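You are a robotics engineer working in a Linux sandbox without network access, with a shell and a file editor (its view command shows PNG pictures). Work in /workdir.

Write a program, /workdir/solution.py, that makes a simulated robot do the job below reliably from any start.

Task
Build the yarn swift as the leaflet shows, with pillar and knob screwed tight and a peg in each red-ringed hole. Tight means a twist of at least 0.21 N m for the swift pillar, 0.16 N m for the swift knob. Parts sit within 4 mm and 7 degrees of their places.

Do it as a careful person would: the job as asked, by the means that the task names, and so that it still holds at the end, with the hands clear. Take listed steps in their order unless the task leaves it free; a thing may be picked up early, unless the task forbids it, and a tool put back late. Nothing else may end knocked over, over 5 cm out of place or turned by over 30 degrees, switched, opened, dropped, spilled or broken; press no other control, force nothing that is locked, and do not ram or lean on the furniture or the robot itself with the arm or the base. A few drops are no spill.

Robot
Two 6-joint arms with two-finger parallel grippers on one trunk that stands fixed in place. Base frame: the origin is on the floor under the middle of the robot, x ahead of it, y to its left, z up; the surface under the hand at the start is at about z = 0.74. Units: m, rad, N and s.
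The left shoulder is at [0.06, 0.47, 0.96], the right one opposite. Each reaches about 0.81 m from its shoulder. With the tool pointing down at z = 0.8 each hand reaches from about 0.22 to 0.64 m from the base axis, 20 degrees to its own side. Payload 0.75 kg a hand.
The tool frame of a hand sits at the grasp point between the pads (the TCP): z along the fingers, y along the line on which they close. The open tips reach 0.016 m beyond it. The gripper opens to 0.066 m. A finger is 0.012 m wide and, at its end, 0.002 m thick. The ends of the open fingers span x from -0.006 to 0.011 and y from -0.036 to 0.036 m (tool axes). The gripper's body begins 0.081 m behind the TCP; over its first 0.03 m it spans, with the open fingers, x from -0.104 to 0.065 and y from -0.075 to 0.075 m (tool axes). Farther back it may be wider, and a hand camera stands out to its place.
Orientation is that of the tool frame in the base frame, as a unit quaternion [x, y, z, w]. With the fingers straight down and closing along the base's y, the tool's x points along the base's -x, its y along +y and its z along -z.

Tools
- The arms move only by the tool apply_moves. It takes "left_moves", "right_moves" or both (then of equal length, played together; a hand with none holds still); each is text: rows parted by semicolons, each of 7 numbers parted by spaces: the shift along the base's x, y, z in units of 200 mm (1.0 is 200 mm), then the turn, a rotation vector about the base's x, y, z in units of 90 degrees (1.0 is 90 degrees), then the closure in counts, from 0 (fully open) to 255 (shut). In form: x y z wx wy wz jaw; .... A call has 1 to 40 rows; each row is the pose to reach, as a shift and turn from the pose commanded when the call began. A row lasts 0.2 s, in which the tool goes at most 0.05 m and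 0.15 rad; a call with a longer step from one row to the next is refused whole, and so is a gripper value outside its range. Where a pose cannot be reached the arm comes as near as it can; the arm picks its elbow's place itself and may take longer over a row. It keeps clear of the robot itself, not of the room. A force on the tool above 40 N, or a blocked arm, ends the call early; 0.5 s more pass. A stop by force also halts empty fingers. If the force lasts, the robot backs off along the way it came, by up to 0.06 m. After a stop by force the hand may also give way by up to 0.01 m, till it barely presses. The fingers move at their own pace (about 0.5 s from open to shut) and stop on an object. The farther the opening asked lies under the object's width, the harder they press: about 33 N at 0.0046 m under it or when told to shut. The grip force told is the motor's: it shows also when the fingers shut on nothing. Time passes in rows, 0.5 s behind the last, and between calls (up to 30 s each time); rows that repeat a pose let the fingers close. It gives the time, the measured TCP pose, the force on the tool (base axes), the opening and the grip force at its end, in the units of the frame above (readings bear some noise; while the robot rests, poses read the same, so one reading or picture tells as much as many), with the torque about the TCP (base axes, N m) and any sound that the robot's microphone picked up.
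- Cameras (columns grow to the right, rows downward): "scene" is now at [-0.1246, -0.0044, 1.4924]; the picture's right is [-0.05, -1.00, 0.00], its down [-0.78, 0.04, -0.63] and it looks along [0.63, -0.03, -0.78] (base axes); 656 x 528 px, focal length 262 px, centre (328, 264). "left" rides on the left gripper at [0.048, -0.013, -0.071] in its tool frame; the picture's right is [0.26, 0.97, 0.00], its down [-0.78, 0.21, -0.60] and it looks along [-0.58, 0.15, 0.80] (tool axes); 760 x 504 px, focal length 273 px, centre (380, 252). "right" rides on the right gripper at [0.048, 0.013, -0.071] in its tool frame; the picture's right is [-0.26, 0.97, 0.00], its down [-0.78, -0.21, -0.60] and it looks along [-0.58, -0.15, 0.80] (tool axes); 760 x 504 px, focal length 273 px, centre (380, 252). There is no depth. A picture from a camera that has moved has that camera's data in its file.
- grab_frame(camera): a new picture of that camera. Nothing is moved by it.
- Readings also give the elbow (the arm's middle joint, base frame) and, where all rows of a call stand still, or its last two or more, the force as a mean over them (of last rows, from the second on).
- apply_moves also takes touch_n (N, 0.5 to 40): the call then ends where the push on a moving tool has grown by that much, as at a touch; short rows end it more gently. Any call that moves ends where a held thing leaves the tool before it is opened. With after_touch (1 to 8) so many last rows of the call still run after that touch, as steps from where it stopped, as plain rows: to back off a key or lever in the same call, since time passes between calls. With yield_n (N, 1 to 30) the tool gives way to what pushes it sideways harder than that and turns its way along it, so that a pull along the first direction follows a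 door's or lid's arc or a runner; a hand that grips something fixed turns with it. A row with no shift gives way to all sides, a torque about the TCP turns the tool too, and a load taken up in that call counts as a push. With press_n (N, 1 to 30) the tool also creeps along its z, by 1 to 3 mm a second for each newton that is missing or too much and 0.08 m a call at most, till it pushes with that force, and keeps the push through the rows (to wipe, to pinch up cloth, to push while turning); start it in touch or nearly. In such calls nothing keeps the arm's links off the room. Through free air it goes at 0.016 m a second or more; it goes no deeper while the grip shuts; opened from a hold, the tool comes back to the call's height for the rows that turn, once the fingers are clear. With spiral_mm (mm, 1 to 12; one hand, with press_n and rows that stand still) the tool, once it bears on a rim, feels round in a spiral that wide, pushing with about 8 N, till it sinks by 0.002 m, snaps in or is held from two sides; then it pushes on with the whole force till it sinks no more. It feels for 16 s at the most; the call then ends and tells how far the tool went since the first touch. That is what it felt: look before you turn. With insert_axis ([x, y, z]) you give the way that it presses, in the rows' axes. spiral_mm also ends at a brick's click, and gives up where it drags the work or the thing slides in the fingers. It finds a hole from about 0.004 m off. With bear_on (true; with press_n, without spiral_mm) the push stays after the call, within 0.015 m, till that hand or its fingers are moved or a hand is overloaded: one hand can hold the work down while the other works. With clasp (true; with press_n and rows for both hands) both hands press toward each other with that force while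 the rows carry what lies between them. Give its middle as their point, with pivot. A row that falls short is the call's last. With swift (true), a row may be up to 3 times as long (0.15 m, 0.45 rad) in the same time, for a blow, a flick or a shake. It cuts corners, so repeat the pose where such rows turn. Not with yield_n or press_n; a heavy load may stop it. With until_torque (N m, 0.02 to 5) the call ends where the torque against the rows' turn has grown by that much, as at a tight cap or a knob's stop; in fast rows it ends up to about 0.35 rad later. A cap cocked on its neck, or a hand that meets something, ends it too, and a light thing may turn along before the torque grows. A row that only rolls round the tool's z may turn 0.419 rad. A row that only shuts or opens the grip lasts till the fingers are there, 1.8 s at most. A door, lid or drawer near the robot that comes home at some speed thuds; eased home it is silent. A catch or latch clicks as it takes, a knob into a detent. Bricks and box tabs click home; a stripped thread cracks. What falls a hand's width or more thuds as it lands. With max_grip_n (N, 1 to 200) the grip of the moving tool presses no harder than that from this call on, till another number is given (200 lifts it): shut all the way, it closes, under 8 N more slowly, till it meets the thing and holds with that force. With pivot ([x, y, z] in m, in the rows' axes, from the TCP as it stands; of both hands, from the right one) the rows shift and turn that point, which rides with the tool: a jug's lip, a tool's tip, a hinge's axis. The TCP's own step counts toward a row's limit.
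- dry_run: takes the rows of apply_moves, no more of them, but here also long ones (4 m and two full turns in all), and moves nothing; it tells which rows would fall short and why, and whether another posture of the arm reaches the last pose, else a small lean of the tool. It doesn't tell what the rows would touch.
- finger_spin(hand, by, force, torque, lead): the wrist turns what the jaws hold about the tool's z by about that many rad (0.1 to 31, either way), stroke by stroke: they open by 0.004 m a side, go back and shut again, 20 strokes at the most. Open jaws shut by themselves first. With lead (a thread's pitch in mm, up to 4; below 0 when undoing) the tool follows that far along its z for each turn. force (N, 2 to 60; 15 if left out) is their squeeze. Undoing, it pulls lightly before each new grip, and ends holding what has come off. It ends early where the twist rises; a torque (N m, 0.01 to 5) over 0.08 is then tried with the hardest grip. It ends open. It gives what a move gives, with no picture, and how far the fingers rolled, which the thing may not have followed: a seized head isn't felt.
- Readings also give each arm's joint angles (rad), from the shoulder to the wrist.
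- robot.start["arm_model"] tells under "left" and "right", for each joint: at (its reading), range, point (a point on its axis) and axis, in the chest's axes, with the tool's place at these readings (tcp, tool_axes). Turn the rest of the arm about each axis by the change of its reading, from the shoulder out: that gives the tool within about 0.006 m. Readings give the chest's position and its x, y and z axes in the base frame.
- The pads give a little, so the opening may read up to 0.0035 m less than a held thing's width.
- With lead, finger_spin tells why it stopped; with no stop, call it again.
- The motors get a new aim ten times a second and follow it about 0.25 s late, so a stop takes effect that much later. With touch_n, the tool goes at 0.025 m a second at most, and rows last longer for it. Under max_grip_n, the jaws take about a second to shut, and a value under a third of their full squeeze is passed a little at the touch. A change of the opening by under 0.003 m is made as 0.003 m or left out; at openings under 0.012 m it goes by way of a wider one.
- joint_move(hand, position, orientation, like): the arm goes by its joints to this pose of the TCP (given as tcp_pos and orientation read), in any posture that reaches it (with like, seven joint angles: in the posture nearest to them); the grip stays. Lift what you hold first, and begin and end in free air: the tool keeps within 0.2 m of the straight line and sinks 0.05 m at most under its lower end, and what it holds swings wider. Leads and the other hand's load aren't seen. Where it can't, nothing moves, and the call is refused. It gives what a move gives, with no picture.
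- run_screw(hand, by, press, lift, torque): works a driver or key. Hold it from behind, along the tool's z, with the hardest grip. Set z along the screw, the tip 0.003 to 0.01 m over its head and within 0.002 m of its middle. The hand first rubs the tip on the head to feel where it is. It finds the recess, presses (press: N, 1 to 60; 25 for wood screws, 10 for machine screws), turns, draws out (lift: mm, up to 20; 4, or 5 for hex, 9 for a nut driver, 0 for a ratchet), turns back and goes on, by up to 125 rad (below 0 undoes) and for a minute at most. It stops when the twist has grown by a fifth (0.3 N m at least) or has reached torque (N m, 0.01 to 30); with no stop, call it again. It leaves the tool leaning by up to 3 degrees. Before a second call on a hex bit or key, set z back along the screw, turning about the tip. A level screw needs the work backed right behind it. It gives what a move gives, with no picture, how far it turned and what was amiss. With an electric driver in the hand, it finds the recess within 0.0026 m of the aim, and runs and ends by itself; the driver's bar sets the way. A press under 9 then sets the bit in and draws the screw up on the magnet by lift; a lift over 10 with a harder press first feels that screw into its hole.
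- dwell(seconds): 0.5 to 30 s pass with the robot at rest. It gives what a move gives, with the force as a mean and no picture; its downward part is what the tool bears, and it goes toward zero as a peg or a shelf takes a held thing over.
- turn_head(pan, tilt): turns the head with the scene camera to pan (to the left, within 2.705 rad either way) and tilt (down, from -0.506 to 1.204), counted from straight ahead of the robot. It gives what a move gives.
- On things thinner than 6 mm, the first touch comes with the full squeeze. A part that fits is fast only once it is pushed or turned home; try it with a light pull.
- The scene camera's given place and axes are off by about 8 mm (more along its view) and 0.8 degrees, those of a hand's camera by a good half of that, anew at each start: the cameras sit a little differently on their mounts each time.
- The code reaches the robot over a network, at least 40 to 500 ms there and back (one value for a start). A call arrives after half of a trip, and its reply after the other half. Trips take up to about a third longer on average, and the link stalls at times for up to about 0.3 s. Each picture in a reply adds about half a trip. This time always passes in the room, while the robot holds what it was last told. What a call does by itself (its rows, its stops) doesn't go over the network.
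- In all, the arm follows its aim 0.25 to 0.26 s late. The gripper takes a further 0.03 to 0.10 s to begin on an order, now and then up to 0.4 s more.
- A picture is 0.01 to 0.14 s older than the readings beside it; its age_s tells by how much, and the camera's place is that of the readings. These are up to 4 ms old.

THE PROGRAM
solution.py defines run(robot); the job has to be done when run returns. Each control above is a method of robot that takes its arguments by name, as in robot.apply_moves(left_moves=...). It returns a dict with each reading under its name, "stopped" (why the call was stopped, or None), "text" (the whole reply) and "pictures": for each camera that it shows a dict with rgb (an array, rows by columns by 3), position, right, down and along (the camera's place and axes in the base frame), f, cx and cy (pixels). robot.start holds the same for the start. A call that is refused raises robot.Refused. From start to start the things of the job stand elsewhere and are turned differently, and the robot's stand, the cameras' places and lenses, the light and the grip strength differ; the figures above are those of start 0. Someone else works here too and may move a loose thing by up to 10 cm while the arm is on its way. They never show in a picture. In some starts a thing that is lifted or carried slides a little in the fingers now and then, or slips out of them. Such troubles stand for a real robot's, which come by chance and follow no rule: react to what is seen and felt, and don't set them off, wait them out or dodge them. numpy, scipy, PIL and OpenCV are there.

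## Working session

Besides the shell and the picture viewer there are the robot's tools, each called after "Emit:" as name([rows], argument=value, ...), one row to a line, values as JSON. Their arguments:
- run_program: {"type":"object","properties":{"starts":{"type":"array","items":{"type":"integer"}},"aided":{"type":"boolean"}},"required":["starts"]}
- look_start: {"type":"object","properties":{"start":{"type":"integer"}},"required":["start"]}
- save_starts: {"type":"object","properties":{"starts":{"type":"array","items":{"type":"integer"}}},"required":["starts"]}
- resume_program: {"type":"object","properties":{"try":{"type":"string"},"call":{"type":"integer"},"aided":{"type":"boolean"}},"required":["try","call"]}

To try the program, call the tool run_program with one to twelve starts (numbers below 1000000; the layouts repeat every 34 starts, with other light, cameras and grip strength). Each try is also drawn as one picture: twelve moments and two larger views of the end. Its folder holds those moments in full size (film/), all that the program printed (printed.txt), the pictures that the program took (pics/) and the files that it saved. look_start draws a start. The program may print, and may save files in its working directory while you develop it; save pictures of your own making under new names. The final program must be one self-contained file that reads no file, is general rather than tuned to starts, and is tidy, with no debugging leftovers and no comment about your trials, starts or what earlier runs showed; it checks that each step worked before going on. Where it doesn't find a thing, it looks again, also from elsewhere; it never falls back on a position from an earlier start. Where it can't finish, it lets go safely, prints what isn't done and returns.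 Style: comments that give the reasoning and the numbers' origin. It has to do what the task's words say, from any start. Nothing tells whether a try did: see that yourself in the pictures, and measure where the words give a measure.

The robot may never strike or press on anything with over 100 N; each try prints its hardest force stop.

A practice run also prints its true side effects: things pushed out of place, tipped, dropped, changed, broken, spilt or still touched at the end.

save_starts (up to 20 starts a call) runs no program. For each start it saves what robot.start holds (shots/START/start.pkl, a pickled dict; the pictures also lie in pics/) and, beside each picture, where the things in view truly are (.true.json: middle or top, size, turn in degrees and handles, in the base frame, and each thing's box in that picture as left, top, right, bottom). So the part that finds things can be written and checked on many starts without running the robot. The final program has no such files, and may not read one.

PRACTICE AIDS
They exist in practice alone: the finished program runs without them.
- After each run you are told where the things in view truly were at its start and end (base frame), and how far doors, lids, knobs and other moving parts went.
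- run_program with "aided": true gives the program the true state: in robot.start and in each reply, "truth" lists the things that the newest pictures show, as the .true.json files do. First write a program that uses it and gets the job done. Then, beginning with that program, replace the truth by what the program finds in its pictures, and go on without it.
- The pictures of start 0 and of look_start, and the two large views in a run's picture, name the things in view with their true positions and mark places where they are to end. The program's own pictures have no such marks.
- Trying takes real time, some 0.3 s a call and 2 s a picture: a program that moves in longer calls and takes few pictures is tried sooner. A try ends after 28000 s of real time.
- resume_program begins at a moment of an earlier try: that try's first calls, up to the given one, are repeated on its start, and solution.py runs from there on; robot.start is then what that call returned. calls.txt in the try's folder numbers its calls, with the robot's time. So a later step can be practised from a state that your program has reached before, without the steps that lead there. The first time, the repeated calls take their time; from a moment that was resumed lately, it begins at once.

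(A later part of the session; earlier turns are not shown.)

```bash
cd /workdir; cat > solution.py <<'E'
import numpy as np, os, pickle
from scipy.spatial.transform import Rotation as Rot
import cv2
DOWN=Rot.from_quat([0,1,0,0])
def run(robot):
    print(os.getcwd(), os.path.exists('/workdir/dev'), [a for a in dir(robot) if not a.startswith('_')])
    last=robot.start
    def pose(h): return np.array(last[h+'_tcp_pos']), Rot.from_quat(last[h+'_orientation'])
    def go(h,p,R,jaw=0):
        nonlocal last
        p0,R0=pose(h)
        d=np.array(p)-p0; w=(R*R0.inv()).as_rotvec()
        n=int(max(np.linalg.norm(d)/0.04,np.linalg.norm(w)/0.12))+1
        rows=';'.join(' '.join('%.5f'%v for v in [*(d*(i+1)/n/0.2),*(w*(i+1)/n/(np.pi/2))])+' %d'%jaw for i in range(n))
        last=robot.apply_moves(**{h+'_moves':rows})
        print('GO',h,np.round(p,4),np.round(R.as_quat(),3)); print(last['text']); print(list(last.keys()), list(last['pictures'].keys()))
    def shot(h,name):
        r=robot.grab_frame(camera=h)
        print(r['text'], list(r.keys()))
    go('right',[0.55,0.0,1.0],Rot.from_euler('y',-20,degrees=True)*DOWN)
    shot('right','a')
    go('right',[0.66,0.03,0.98],Rot.from_euler('y',-25,degrees=True)*DOWN)
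    shot('right','a')
    go('right',[0.66,0.13,0.98],Rot.from_euler('y',-25,degrees=True)*DOWN)
    shot('right','a')
    go('right',[0.68,-0.05,0.98],Rot.from_euler('y',-25,degrees=True)*DOWN)
    shot('right','a')
    go('right',[0.46,-0.09,0.83],DOWN)
    shot('right','a')
    go('right',[0.60,-0.11,0.83],DOWN)
    shot('right','a')
    go('right',[0.52,-0.38,0.85],DOWN)
    shot('right','a')
    go('left',[0.46,0.11,0.82],DOWN)
    shot('left','a')
    go('left',[0.40,0.235,0.81],DOWN)
    shot('left','a')
    go('left',[0.52,0.363,0.80],DOWN)
    shot('left','a')
    go('left',[0.58,0.25,0.9],DOWN)
    shot('left','a')
    shot('scene','a')
E
```

```text
(no output)
```

Emit:
run_program(starts=[0], aided=true)

```text
start 0: the program ran to its end; ended at 17 s after 23 calls; force stops 0; side effects: none; picture: runs/004_start0/film.png
truly, at the start (base frame, m): studded swift foot middle [0.486, -0.092, 0.757], turned -106.0 degrees; cross foot middle [0.535, -0.444, 0.751], turned 25.0 degrees; bearing ring middle [0.531, 0.363, 0.744], turned -52.0 degrees; swift arm middle [0.635, -0.111, 0.749], turned -101.0 degrees; swift arm middle [0.54, -0.322, 0.749], turned 2.0 degrees; yarn peg middle [0.717, 0.29, 0.793], turned -127.0 degrees; yarn peg middle [0.687, 0.25, 0.793], turned -127.0 degrees; yarn peg middle [0.657, 0.209, 0.793], turned -127.0 degrees; yarn peg middle [0.627, 0.169, 0.793], turned -127.0 degrees; swift pillar middle [0.475, 0.109, 0.756], turned 151.0 degrees; swift knob middle [0.41, 0.235, 0.752], turned 153.0 degrees; peg block middle [0.672, 0.23, 0.75], turned -127.0 degrees
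truly, at the end (base frame, m): studded swift foot middle [0.486, -0.092, 0.757], turned -106.0 degrees; cross foot middle [0.535, -0.444, 0.751], turned 25.0 degrees; bearing ring middle [0.531, 0.363, 0.744], turned -52.0 degrees; swift arm middle [0.635, -0.111, 0.749], turned -101.0 degrees; swift arm middle [0.54, -0.322, 0.749], turned 2.0 degrees; yarn peg middle [0.717, 0.29, 0.793], turned -127.0 degrees; yarn peg middle [0.687, 0.25, 0.793], turned -127.0 degrees; yarn peg middle [0.657, 0.209, 0.793], turned -127.0 degrees; yarn peg middle [0.627, 0.169, 0.793], turned -127.0 degrees; swift pillar middle [0.369, 0.132, 0.756], turned -39.0 degrees; swift knob middle [0.41, 0.235, 0.752], turned 153.0 degrees; peg block middle [0.672, 0.23, 0.75], turned -127.0 degrees; leaflet middle [0.939, -0.003, 0.873], turned -76.0 degrees
gles: [0.218, 0.609, 0.0, 1.557, 0.012, 0.974, 0.213]
left_elbow: [0.2749, 0.4221, 1.172]
right_tcp_pos: [0.5183, -0.3774, 0.8464]
right_orientation: [-0.002, 1.0, 0.004, -0.01]
right_wrist_force: [5.5, 0.9, -2.1]
right_torque: [-0.03, 0.07, -0.02]
right_width: 0.0659
right_grasp_force: 0.0
right_joint angles: [0.194, 0.543, 0.0, 1.515, 0.014, 1.103, 0.182]
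right_elbow: [0.2621, -0.4301, 1.1858]
left joints allow a turn about the tool's z of: [3.142, -2.793]
chest position: [0.0, -0.0, 0.9601]
chest axes: [[1.0, 0.0, 0.0], [0.0, 1.0, 0.0], [0.0, 0.0, 1.0]]
head pan, tilt: [-0.054, 0.894]
['stopped', 'text', 'clock', 'left_tcp_pos', 'left_orientation', 'left_wrist_force', 'left_torque', 'left_width', 'left_grasp_force', 'left_joint angles', 'left_elbow', 'right_tcp_pos', 'right_orientation', 'right_wrist_force', 'right_torque', 'right_width', 'right_grasp_force', 'right_joint angles', 'right_elbow', "left joints allow a turn about the tool's z of", 'chest position', 'chest axes', 'head pan, tilt', 'truth', 'pictures'] []
taken ['stopped', 'text', 'taken', 'truth', 'pictures']
GO left [0.58 0.25 0.9 ] [0. 1. 0. 0.]
clock: 16.4
left_tcp_pos: [0.5842, 0.2479, 0.8958]
left_orientation: [0.003, 1.0, -0.002, -0.004]
left_wrist_force: [-8.3, 3.4, -0.9]
left_torque: [-0.03, 0.02, -0.06]
left_width: 0.0659
left_grasp_force: 0.2
left_joint angles: [0.398, 0.888, 0.0, 0.709, 0.007, 1.552, 0.391]
left_elbow: [0.309, 0.3649, 1.103]
right_tcp_pos: [0.5181, -0.3775, 0.8466]
right_orientation: [-0.002, 1.0, 0.004, -0.01]
right_wrist_force: [4.9, 0.8, -2.4]
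right_torque: [-0.03, 0.03, -0.05]
right_width: 0.0659
right_grasp_force: 0.0
right_joint angles: [0.194, 0.541, 0.0, 1.517, 0.014, 1.103, 0.182]
right_elbow: [0.2621, -0.4301, 1.1858]
left joints allow a turn about the tool's z of: [3.316, -2.618]
chest position: [0.0, -0.0, 0.9601]
chest axes: [[1.0, 0.0, 0.0], [0.0, 1.0, 0.0], [0.0, 0.0, 1.0]]
head pan, tilt: [-0.054, 0.894]
['stopped', 'text', 'clock', 'left_tcp_pos', 'left_orientation', 'left_wrist_force', 'left_torque', 'left_width', 'left_grasp_force', 'left_joint angles', 'left_elbow', 'right_tcp_pos', 'right_orientation', 'right_wrist_force', 'right_torque', 'right_width', 'right_grasp_force', 'right_joint angles', 'right_elbow', "left joints allow a turn about the tool's z of", 'chest position', 'chest axes', 'head pan, tilt', 'truth', 'pictures'] []
taken ['stopped', 'text', 'taken', 'truth', 'pictures']
taken ['stopped', 'text', 'taken', 'truth', 'pictures']
```

```bash
cd /workdir; ls runs/004_start0 runs/004_start0/pics runs/004_start0/film; head -60 runs/004_start0/printed.txt; cat runs/004_start0/calls.txt | cut -c1-200
```

```text
runs/004_start0:
calls.txt
film
film.png
pics
printed.txt
solution.py

runs/004_start0/film:
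00_0s.png
01_0s.png
02_6s.png
03_6s.png
04_6s.png
05_12s.png
06_12s.png
07_17s.png
08_17s.png
09_17s.png
10_17s.png
11_17s.png

runs/004_start0/pics:
000_left.json
000_left.png
000_right.json
000_right.png
000_scene.json
000_scene.png
002_right.json
002_right.png
004_right.json
004_right.png
006_right.json
006_right.png
008_right.json
008_right.png
011_right.json
011_right.png
013_right.json
013_right.png
015_right.json
015_right.png
018_left.json
018_left.png
020_left.json
020_left.png
022_left.json
022_left.png
024_left.json
024_left.png
025_scene.json
025_scene.png
/workdir/runs/004_start0 True ['Refused', 'start']
GO right [0.55 0.   1.  ] [0.    0.985 0.    0.174]
clock: 1.5
left_tcp_pos: [0.4511, 0.3168, 0.9745]
left_orientation: [0.001, 1.0, 0.004, -0.011]
left_wrist_force: [-1.9, 0.5, 0.0]
left_torque: [-0.04, -0.05, 0.04]
left_width: 0.0659
left_grasp_force: 0.1
left_joint angles: [0.374, 0.248, 0.0, 1.531, 0.002, 1.388, 0.37]
left_elbow: [0.182, 0.422, 1.236]
right_tcp_pos: [0.4452, -0.0341, 0.9892]
right_orientation: [-0.002, 0.997, -0.002, 0.081]
right_wrist_force: [-2.7, -3.1, -0.5]
right_torque: [0.09, 0.0, -0.05]
right_width: 0.0659
right_grasp_force: 0.0
right_joint angles: [0.89, 0.951, 0.0, 0.279, -0.131, 1.81, 0.848]
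right_elbow: [0.2351, -0.253, 1.0859]
right hand out of reach, approached as far as the arm can: row 4 (row 4: the arm is stretched; short by 0.037 m and 0.052 rad)
right joints allow a turn about the tool's z of: [2.094, -3.84]
chest position: [0.0, -0.0, 0.9601]
chest axes: [[1.0, 0.0, 0.0], [0.0, 1.0, 0.0], [0.0, 0.0, 1.0]]
head pan, tilt: [-0.054, 0.894]
['stopped', 'text', 'clock', 'left_tcp_pos', 'left_orientation', 'left_wrist_force', 'left_torque', 'left_width', 'left_grasp_force', 'left_joint angles', 'left_elbow', 'right_tcp_pos', 'right_orientation', 'right_wrist_force', 'right_torque', 'right_width', 'right_grasp_force', 'right_joint angles', 'right_elbow', 'right hand out of reach, approached as far as the arm can', "right joints allow a turn about the tool's z of", 'chest position', 'chest axes', 'head pan, tilt', 'truth', 'pictures'] []
taken ['stopped', 'text', 'taken', 'truth', 'pictures']
GO right [0.66 0.03 0.98] [0.    0.976 0.    0.216]
clock: 2.4
left_tcp_pos: [0.4511, 0.3168, 0.9746]
left_orientation: [0.001, 1.0, 0.004, -0.011]
left_wrist_force: [-2.1, 0.8, -0.4]
left_torque: [0.0, -0.07, 0.03]
left_width: 0.0659
left_grasp_force: 0.1
left_joint angles: [0.374, 0.248, 0.0, 1.531, 0.002, 1.388, 0.37]
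left_elbow: [0.182, 0.422, 1.236]
right_tcp_pos: [0.4461, -0.0333, 0.9887]
right_orientation: [-0.003, 0.997, -0.002, 0.082]
right_wrist_force: [-1.8, -2.3, 0.3]
right_torque: [0.04, -0.01, -0.04]
right_width: 0.0659
right_grasp_force: 0.0
right_joint angles: [0.89, 0.969, 0.0, 0.246, -0.133, 1.824, 0.845]
right_elbow: [0.2371, -0.252, 1.0811]
right hand out of reach, approached as far as the arm can: row 1 (row 1: the arm is stretched; short by 0.036 m and 0.052 rad)
right joints allow a turn about the tool's z of: [2.094, -3.84]
chest position: [0.0, -0.0, 0.9601]
chest axes: [[1.0, 0.0, 0.0], [0.0, 1.0, 0.0], [0.0, 0.0, 1.0]]
head pan, tilt: [-0.054, 0.894]
['stopped', 'text', 'clock', 'left_tcp_pos', 'left_orientation', 'left_wrist_force', 'left_torque', 'left_width', 'left_grasp_force', 'left_joint angles', 'left_elbow', 'right_tcp_pos', 'right_orientation', 'right_wrist_force', 'right_torque', 'right_width', 'right_grasp_force', 'right_joint angles', 'right_elbow', 'right hand out of reach, approached as far as the arm can', "right joints allow a turn about the tool's z of", 'chest position', 'chest axes', 'head pan, tilt', 'truth', 'pictures'] []
taken ['stopped', 'text', 'taken', 'truth', 'pictures']
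GO right [0.66 0.13 0.98] [0.    0.976 0.    0.216]
clock: 3.3
left_tcp_pos: [0.4511, 0.3168, 0.9746]
left_orientation: [0.001, 1.0, 0.004, -0.011]
left_wrist_force: [-2.0, -0.4, 0.0]
left_torque: [0.02, -0.07, -0.01]
left_width: 0.0659
left_grasp_force: 0.1
left_joint angles: [0.374, 0.248, 0.0, 1.531, 0.002, 1.388, 0.37]
1 1.5 s apply_moves
2 1.6 s grab_frame
3 2.4 s apply_moves
4 2.5 s grab_frame
5 3.3 s apply_moves
6 3.4 s grab_frame
7 4.2 s apply_moves
8 4.2 s grab_frame
9 6.0 s apply_moves
10 6.0 s grab_frame
11 7.2 s apply_moves
12 7.3 s grab_frame
13 9.5 s apply_moves
14 9.6 s grab_frame
15 11.6 s apply_moves
16 11.6 s grab_frame
17 13.0 s apply_moves
18 13.1 s grab_frame
19 14.7 s apply_moves
20 14.8 s grab_frame
21 16.4 s apply_moves
22 16.4 s grab_frame
23 16.6 s grab_frame
```

View /workdir/runs/004_start0/film.png

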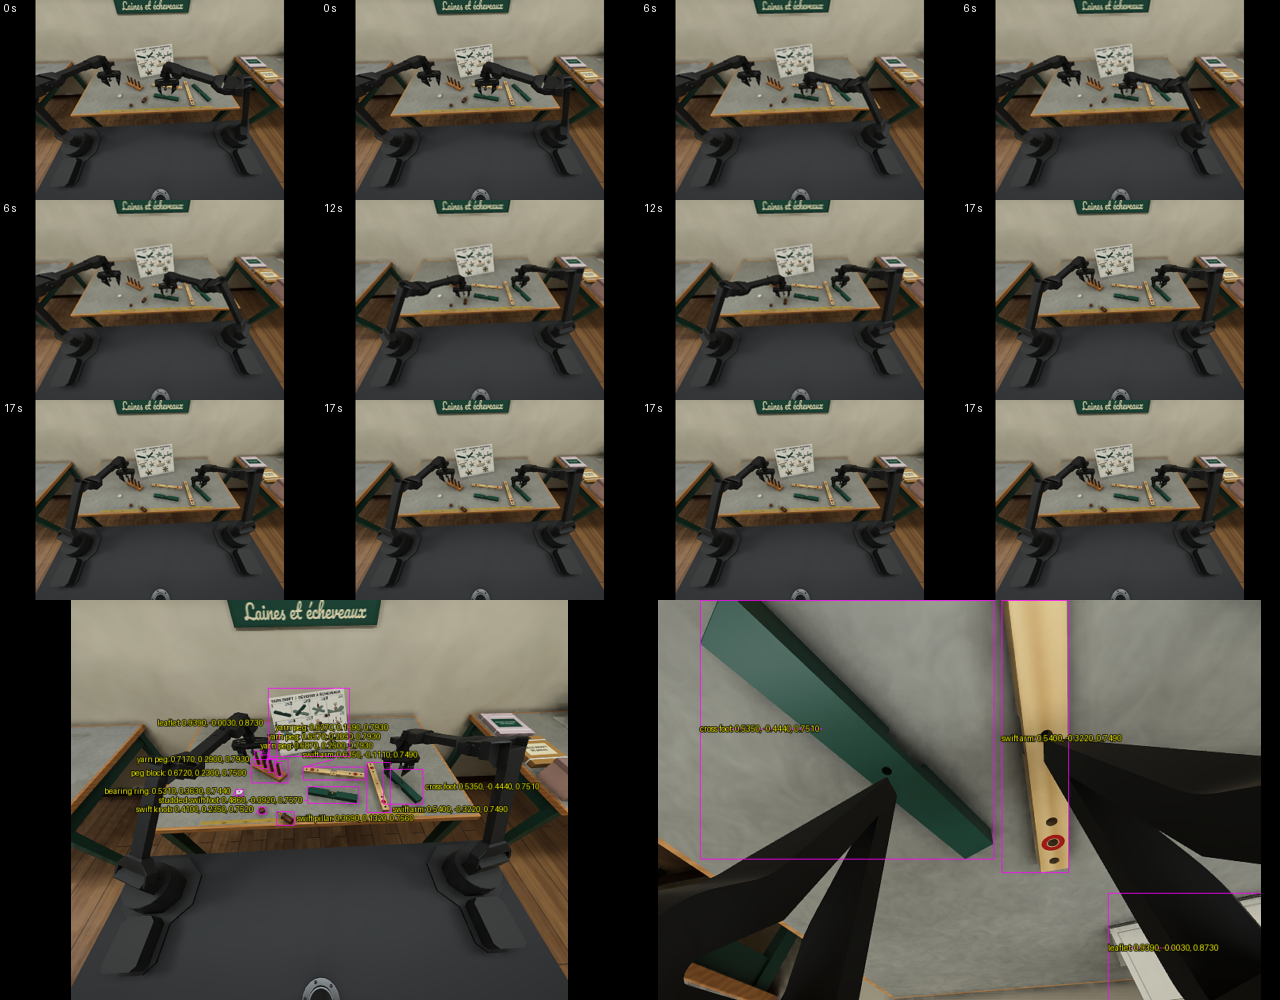

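```bash
cd /workdir; cat > dev/tile.py <<'E'
import sys,cv2,numpy as np
# usage: tile.py out cols scale files...
out,cols,sc=sys.argv[1],int(sys.argv[2]),float(sys.argv[3])
ims=[]
for f in sys.argv[4:]:
    im=cv2.imread(f); im=cv2.resize(im,(int(760*sc),int(504*sc)),interpolation=cv2.INTER_AREA if sc<1 else cv2.INTER_CUBIC)
    cv2.putText(im,f.split('/')[-1],(5,18),0,0.6,(0,0,255),2); ims.append(im)
while len(ims)%cols: ims.append(ims[0]*0)
cv2.imwrite(out,np.vstack([np.hstack(ims[i:i+cols]) for i in range(0,len(ims),cols)]))
E
P=runs/004_start0/pics; python3 dev/tile.py dev/t.png 2 1 $P/008_right.png $P/011_right.png $P/013_right.png $P/018_left.png $P/020_left.png $P/024_left.png
```

```text
(no output)
```

View /workdir/dev/t.png

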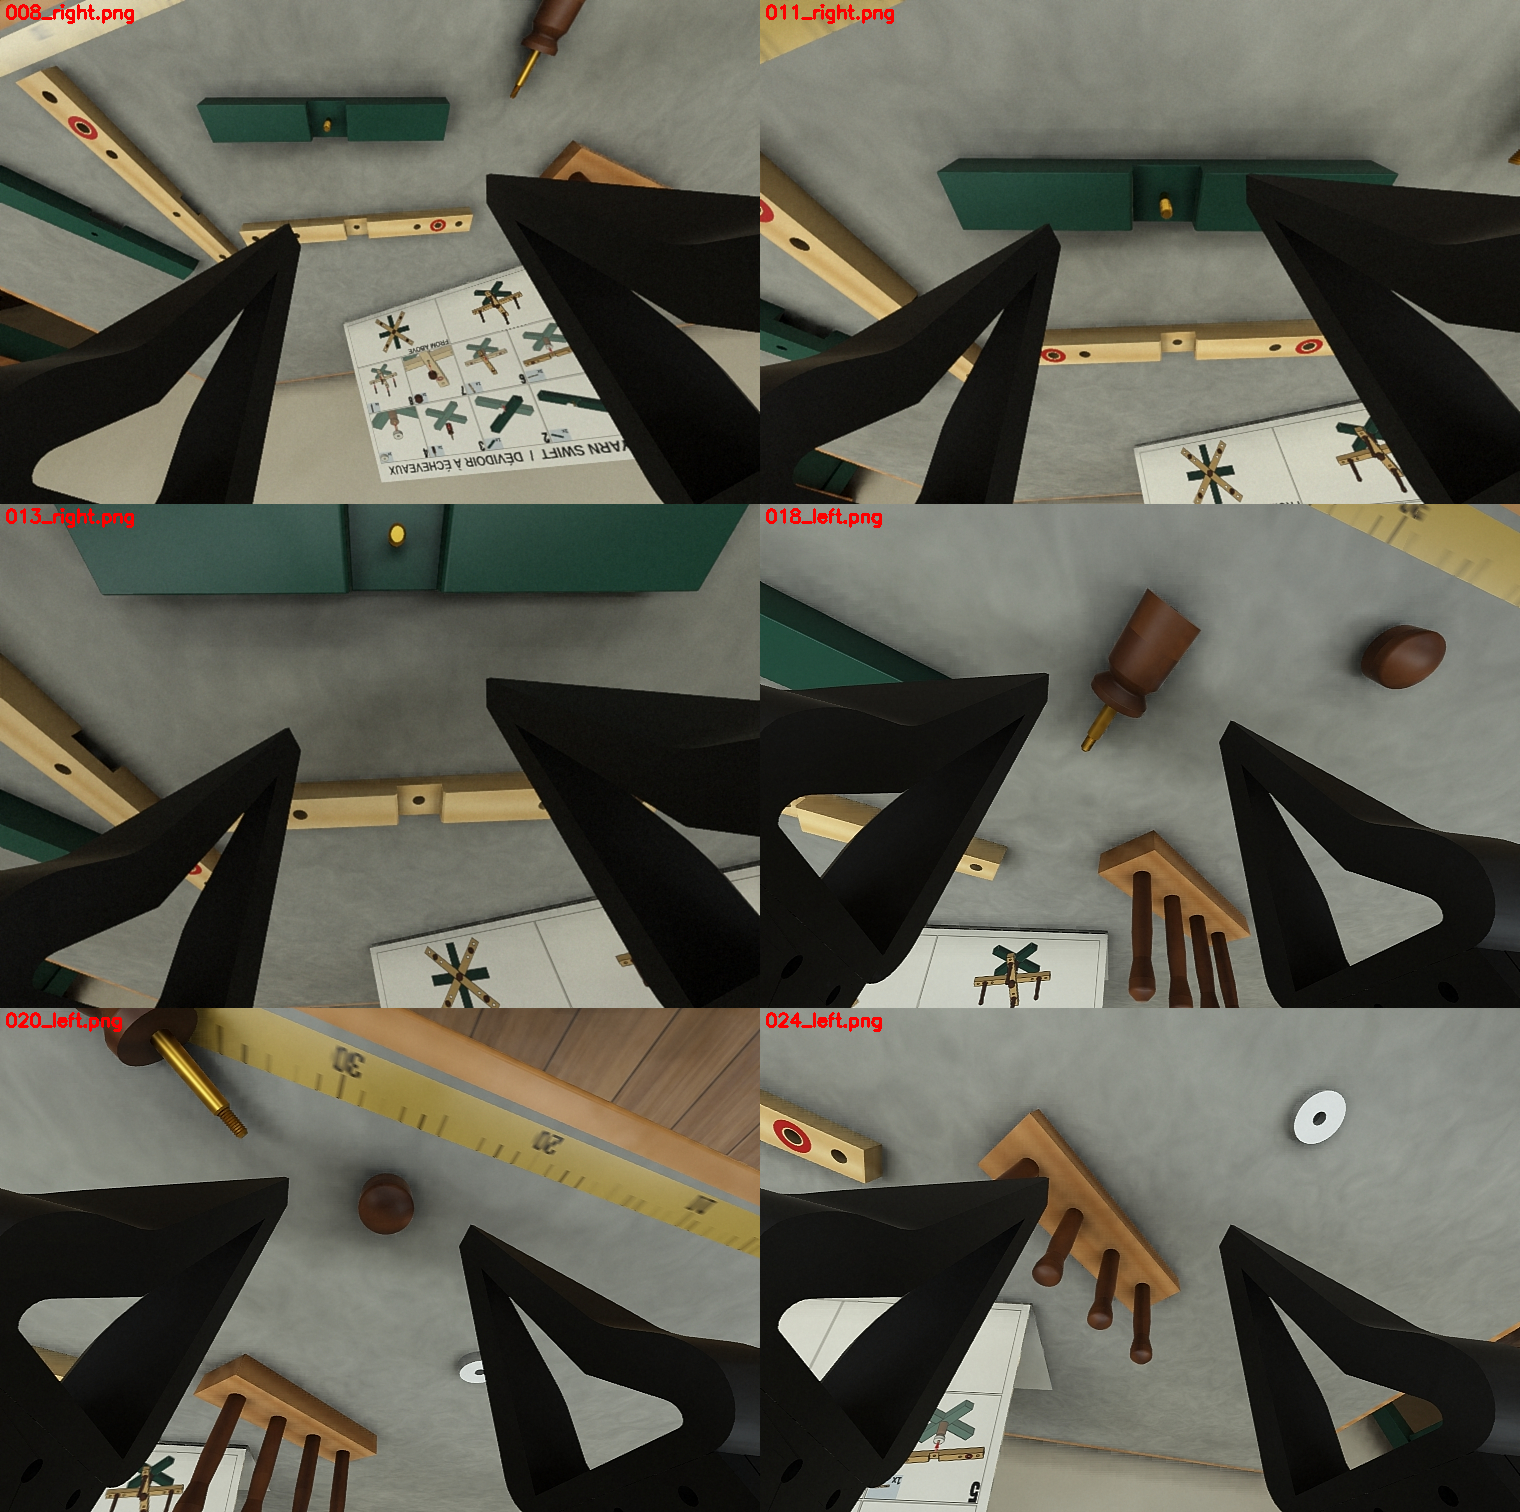

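```bash
cd /workdir; cat > dev/lib0.py <<'E'
import numpy as np, os, pickle, json
from scipy.spatial.transform import Rotation as Rot
import cv2
DOWN=Rot.from_quat([0,1,0,0])
def E(seq,a): return Rot.from_euler(seq,a,degrees=True)
class B:
    def __init__(s,robot):
        s.r=robot; s.last=robot.start; s.jaw={'left':0,'right':0}; s.log=[]
    def pose(s,h): return np.array(s.last[h+'_tcp_pos']), Rot.from_quat(s.last[h+'_orientation'])
    def show(s,h,tag=''):
        l=s.last; p,R=s.pose(h)
        extra={k:v for k,v in l.items() if not(k.startswith('left_') or k.startswith('right_') or k in('text','pictures','truth','clock','chest position','chest axes','head pan, tilt','stopped','arm_model') or 'allow a turn' in k)}
        print(tag,h,'t=%.1f'%l['clock'],p,np.round((R*DOWN.inv()).as_rotvec(degrees=True),1),'F',l[h+'_wrist_force'],'T',l[h+'_torque'],'w',l[h+'_width'],l[h+'_grasp_force'],'q',l[h+'_joint angles'],l['stopped'],extra)
    def rel(s,h,d,w=(0,0,0),jaw=None,step=0.04,n=None,hold=0,tag='',**kw):
        if jaw is not None: s.jaw[h]=jaw
        d=np.array(d,float); w=np.array(w,float)
        if n is None: n=int(max(np.linalg.norm(d)/step,np.linalg.norm(w)/0.12))+1
        fr=[(i+1)/n for i in range(n)]+[1]*hold
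        rows=';'.join(' '.join('%.6f'%v for v in [*(d*f/0.2),*(w*f/(np.pi/2))])+' %d'%s.jaw[h] for f in fr)
        s.last=s.r.apply_moves(**{h+'_moves':rows},**kw); s.show(h,tag)
    def go(s,h,p,R,**kw):
        p0,R0=s.pose(h)
        s.rel(h,np.array(p)-p0,(R*R0.inv()).as_rotvec(),**kw)
    def shot(s,h):
        r=s.r.grab_frame(camera=h); s.truth=r.get('truth')
        s.log.append((h,{k:v for k,v in s.last.items() if k not in('pictures',)},r['pictures'][h],s.truth))
        return r['pictures'][h]
    def save(s,name='log.pkl'): pickle.dump(s.log,open(name,'wb'))
E
cat > solution.py <<'E'
import sys; sys.path.insert(0,'/workdir/dev')
from lib0 import *
def run(robot):
    b=B(robot)
    b.go('right',[0.35,-0.35,0.98],DOWN)
    b.go('left',[0.45,0.22,0.99],E('z',-20)*E('y',-40)*DOWN)
    for p,yaw,pit in (([0.50,0.08,0.92],-10,-65),([0.55,0.16,0.95],-5,-70),([0.56,0.06,0.95],-5,-70),([0.57,-0.04,0.95],-20,-70),([0.55,0.14,0.88],-5,-60),([0.55,-0.02,0.88],-20,-60)):
        b.go('left',p,E('z',yaw)*E('y',pit)*DOWN,jaw=0)
        b.shot('left')
E
```

```text
(no output)
```

Emit:
run_program(starts=[5], aided=true)

```text
start 5: the program ran to its end; ended at 16 s after 14 calls; force stops 0; side effects: none; picture: runs/005_start5/film.png
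truly, at the start (base frame, m): studded swift foot middle [0.387, -0.013, 0.757], turned 89.0 degrees; cross foot middle [0.462, -0.479, 0.751], turned 20.0 degrees; bearing ring middle [0.302, 0.141, 0.744], turned 3.0 degrees; swift arm middle [0.434, -0.327, 0.749], turned 2.0 degrees; swift arm middle [0.472, -0.384, 0.749], turned 0.0 degrees; yarn peg middle [0.4, 0.383, 0.793], turned -68.0 degrees; yarn peg middle [0.419, 0.336, 0.793], turned -68.0 degrees; yarn peg middle [0.437, 0.29, 0.793], turned -68.0 degrees; yarn peg middle [0.456, 0.243, 0.793], turned -68.0 degrees; swift pillar middle [0.306, 0.346, 0.756], turned -113.0 degrees; swift knob middle [0.454, 0.146, 0.752], turned -117.0 degrees; peg block middle [0.428, 0.313, 0.75], turned -68.0 degrees; leaflet middle [0.692, 0.068, 0.873], turned -84.0 degrees
truly, at the end (base frame, m): studded swift foot middle [0.387, -0.013, 0.757], turned 89.0 degrees; cross foot middle [0.462, -0.479, 0.751], turned 20.0 degrees; bearing ring middle [0.302, 0.141, 0.744], turned 3.0 degrees; swift arm middle [0.434, -0.327, 0.749], turned 2.0 degrees; swift arm middle [0.472, -0.384, 0.749], turned 0.0 degrees; yarn peg middle [0.4, 0.383, 0.793], turned -68.0 degrees; yarn peg middle [0.419, 0.336, 0.793], turned -68.0 degrees; yarn peg middle [0.437, 0.29, 0.793], turned -68.0 degrees; yarn peg middle [0.456, 0.243, 0.793], turned -68.0 degrees; swift pillar middle [0.306, 0.346, 0.756], turned -113.0 degrees; swift knob middle [0.454, 0.146, 0.752], turned -117.0 degrees; leaflet middle [0.692, 0.068, 0.873], turned -84.0 degrees; peg block middle [0.428, 0.313, 0.75], turned -68.0 degrees
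 right t=2.3 [ 0.3495 -0.349   0.9829] [ 0.6  0.5 -0.2] F [4.2, 2.3, 0.6] T [0.0, 0.01, -0.06] w 0.066 0.1 q [0.387, -0.112, 0.0, 1.96, 0.014, 1.299, 0.386] None {}
 left t=4.5 [0.451  0.2218 0.9848] [ -6.7 -38.9 -19.4] F [3.7, -2.4, 0.1] T [0.0, 0.07, 0.0] w 0.066 0.0 q [0.648, 0.021, 0.0, 1.958, -0.379, 0.532, 0.56] None {}
 left t=6.2 [0.4975 0.0836 0.9215] [ -5.6 -65.2  -9.7] F [-1.8, 2.5, 0.4] T [0.05, 0.04, 0.0] w 0.066 0.0 q [0.939, 0.525, 0.0, 1.71, -1.698, 0.681, 2.098] None {}
 left t=7.9 [0.5513 0.1553 0.9412] [ -2.7 -70.   -4.4] F [4.6, -3.3, -2.7] T [0.02, 0.0, 0.04] w 0.066 0.0 q [0.777, 0.487, 0.0, 1.763, -1.873, 0.681, 2.222] None {}
 left t=9.7 [0.5596 0.062  0.9562] [ -3.5 -70.4  -4.5] F [-2.5, 5.1, 0.5] T [-0.06, 0.02, -0.06] w 0.066 0.1 q [0.897, 0.667, 0.0, 1.374, -1.566, 0.744, 1.902] None {}
 left t=11.4 [ 0.5704 -0.0371  0.9463] [-11.9 -69.1 -16.7] F [-5.1, 6.0, 1.2] T [0.02, -0.01, 0.08] w 0.066 0.0 q [0.927, 0.883, 0.0, 0.99, -1.389, 0.559, 1.587] None {}
 left t=13.5 [0.5486 0.1338 0.877 ] [ -2.4 -59.5  -5.3] F [3.2, -4.3, -1.6] T [0.0, 0.05, -0.02] w 0.066 0.0 q [0.791, 0.611, 0.0, 1.656, -1.632, 0.588, 2.037] None {}
 left t=15.5 [ 0.5499 -0.0148  0.8853] [-10.9 -59.7 -17.2] F [-3.6, 5.5, 1.9] T [-0.01, -0.02, 0.04] w 0.066 0.1 q [0.916, 0.853, 0.0, 1.161, -1.295, 0.51, 1.578] None {}
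```

```bash
cd /workdir; P=runs/005_start5/pics; ls $P | grep png; python3 - <<'E'
import cv2,glob,numpy as np
fs=sorted(glob.glob('/workdir/runs/005_start5/pics/*_left.png'))[1:]
ims=[cv2.rotate(cv2.imread(f),cv2.ROTATE_180) for f in fs]
cv2.imwrite('/workdir/dev/t.png',np.vstack([np.hstack(ims[i:i+2]) for i in (0,2,4)]))
E
```

```text
000_left.png
000_right.png
000_scene.png
005_left.png
007_left.png
009_left.png
012_left.png
014_left.png
016_left.png
```

View /workdir/dev/t.png

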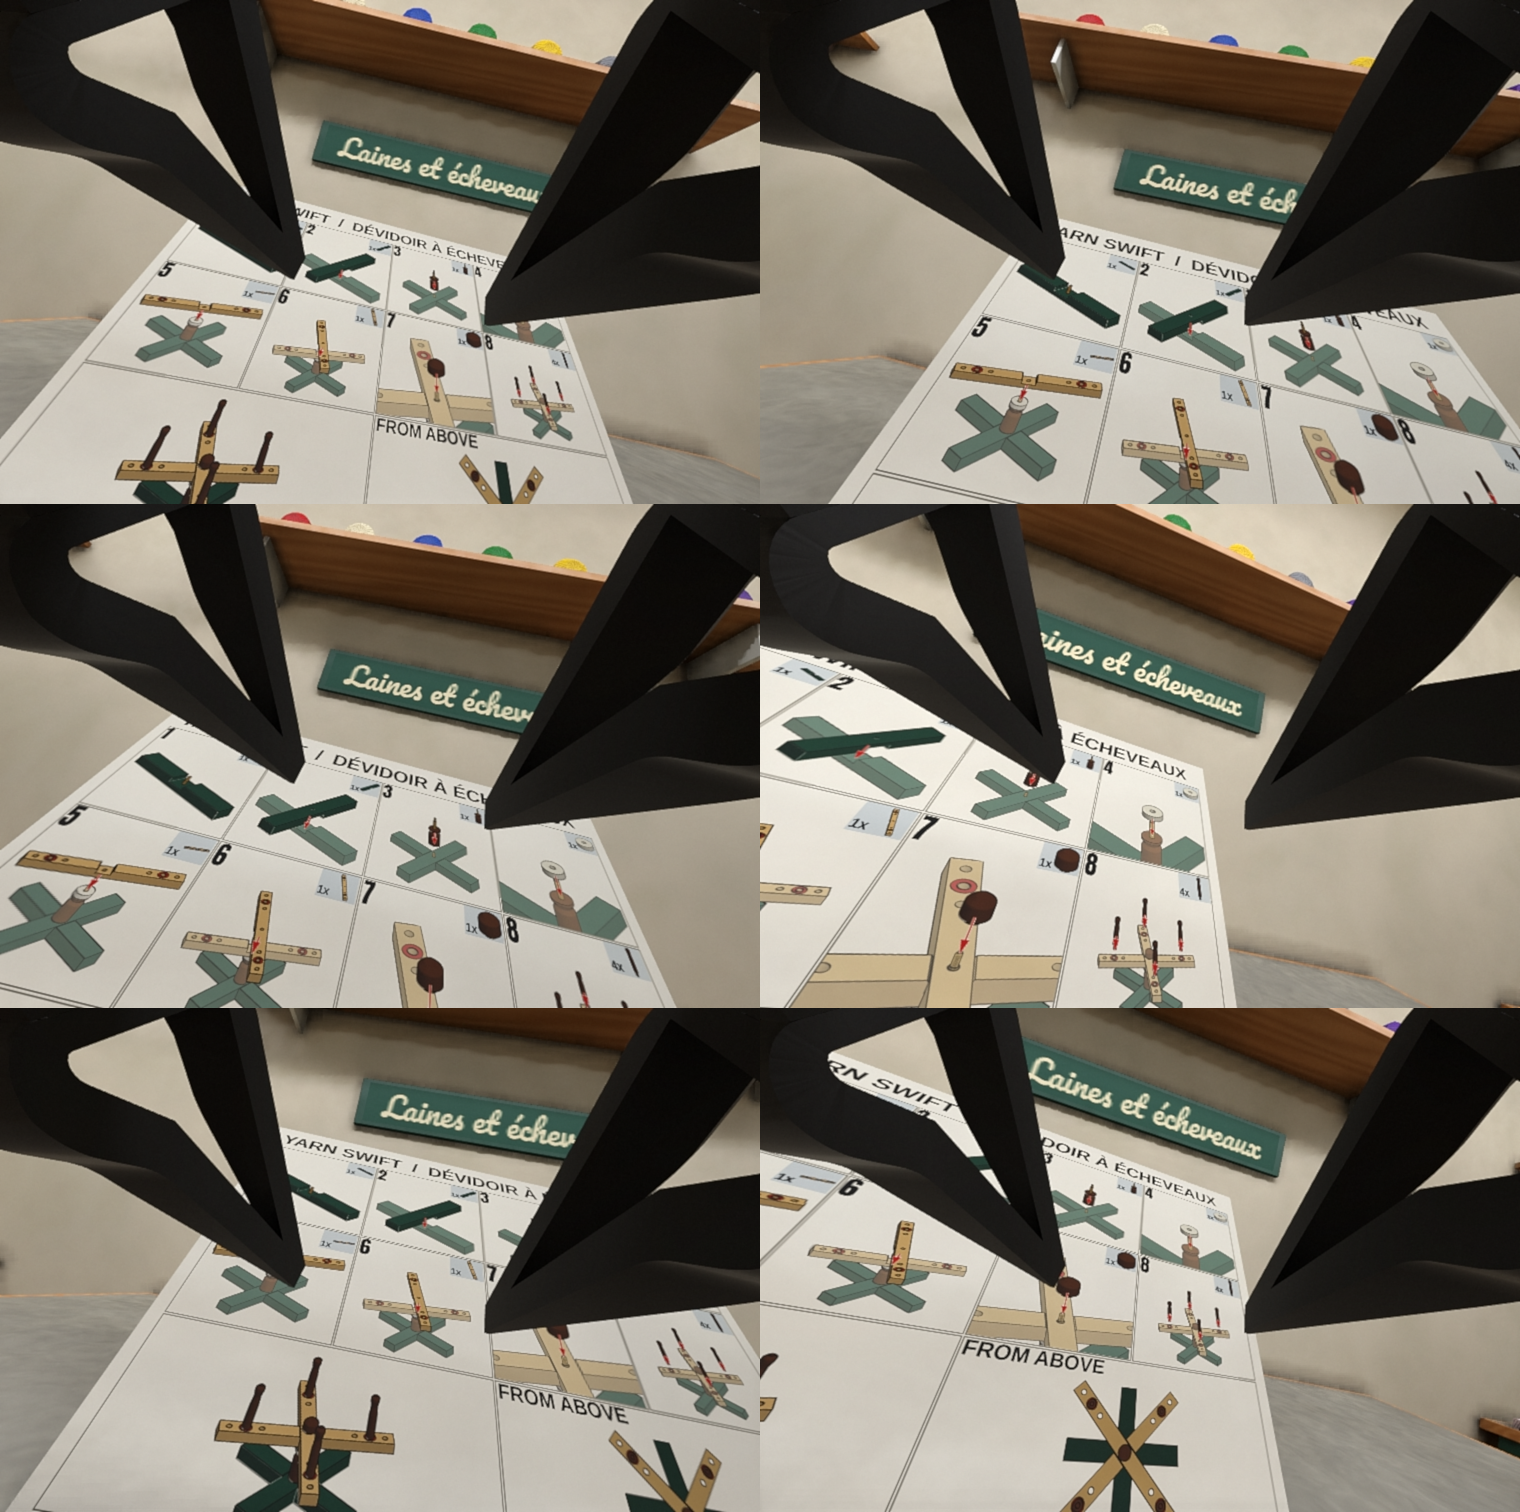

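```bash
cd /workdir; python3 - <<'E'
import cv2,glob,numpy as np,json
P='/workdir/runs/005_start5/pics/'
yaw=np.radians(-84); c=np.array([0.692,0.068,0.873])
u=np.array([np.cos(yaw),np.sin(yaw),0]); nrm=np.array([-u[1],u[0],0])
bot=c-nrm*0.0965; bot[2]=0.74; top=c.copy(); top[2]=1.005
v=(bot-top)/np.linalg.norm(bot-top)
outs=[]
for n in ('009','014','016','007'):
    j=json.load(open(P+n+'_left.json')); im=cv2.imread(P+n+'_left.png')
    s=0.00056
    X,Y=np.meshgrid(np.arange(-0.23,0.23,s),np.arange(-0.01,0.30,s))
    W=top+X[...,None]*u+Y[...,None]*v-np.array(j['position'])
    z=W@j['along']; mx=W@j['right']/z*j['f']+380; my=W@j['down']/z*j['f']+252
    outs.append(cv2.remap(im,mx.astype('f'),my.astype('f'),cv2.INTER_CUBIC))
cv2.imwrite('dev/t.png',np.vstack([np.hstack(outs[:2]),np.hstack(outs[2:])]))
E
```

```text
(no output)
```

View /workdir/dev/t.png

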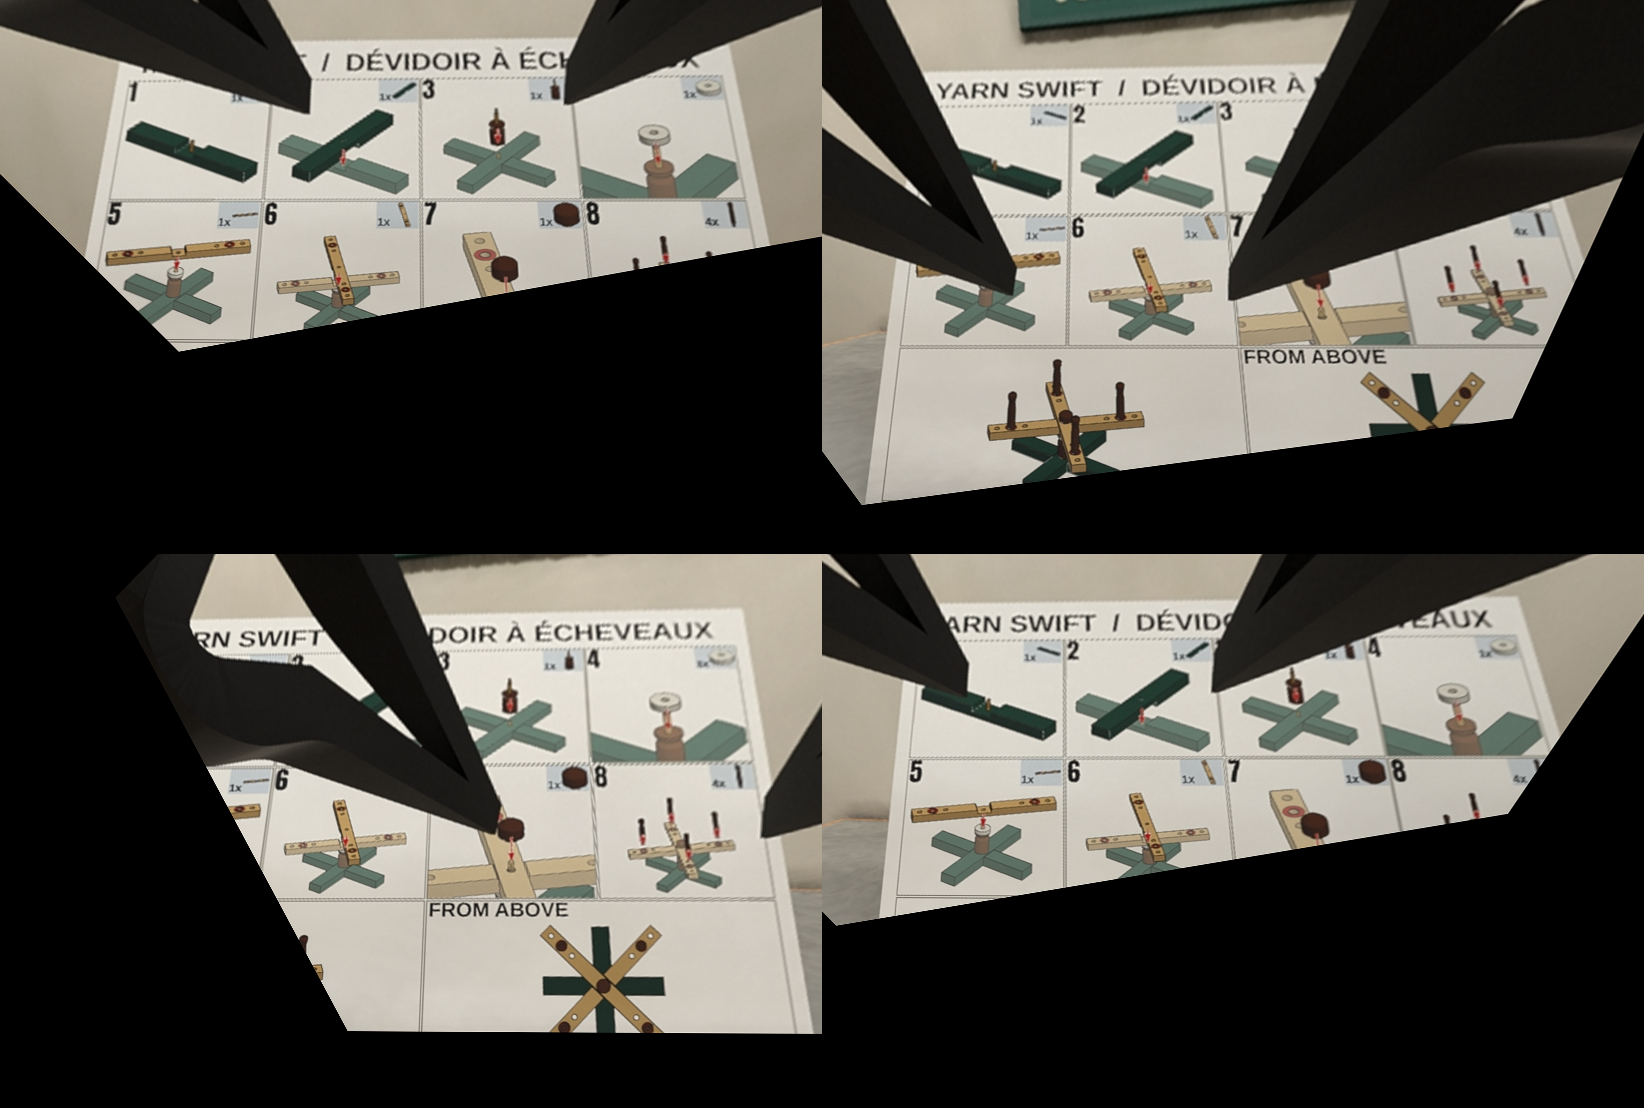

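```bash
cd /workdir; cat > dev/top.py <<'E'
import pickle,cv2,numpy as np,sys
ims=[]
s_=0.0036
for s in range(int(sys.argv[1]),int(sys.argv[2])):
    d=pickle.load(open(f'shots/{s}/start.pkl','rb')); j=d['pictures']['scene']
    Y,X=np.meshgrid(np.arange(0.72,-0.72,-s_),np.arange(1.0,0.1,-s_))
    W=np.stack([X,Y,X*0+0.75],-1)-j['position']
    z=W@j['along']; mx=W@j['right']/z*j['f']+j['cx']; my=W@j['down']/z*j['f']+j['cy']
    im=cv2.remap(j['rgb'][:,:,::-1].copy(),mx.astype('f'),my.astype('f'),cv2.INTER_CUBIC)
    for sy in(0.47,-0.47):
        cv2.circle(im,(int((0.72-sy)/s_),int((1.0-0.06)/s_)),int(0.585/s_),(255,0,0),1)
    cv2.putText(im,str(s),(5,25),0,0.8,(0,0,255),2)
    ims.append(im)
while len(ims)%4: ims.append(ims[0]*0)
cv2.imwrite(sys.argv[3],np.vstack([np.hstack(ims[i:i+4]) for i in range(0,len(ims),4)]))
E
python3 dev/top.py 0 16 dev/m0.png; python3 dev/top.py 16 34 dev/m1.png
```

```text
(no output)
```

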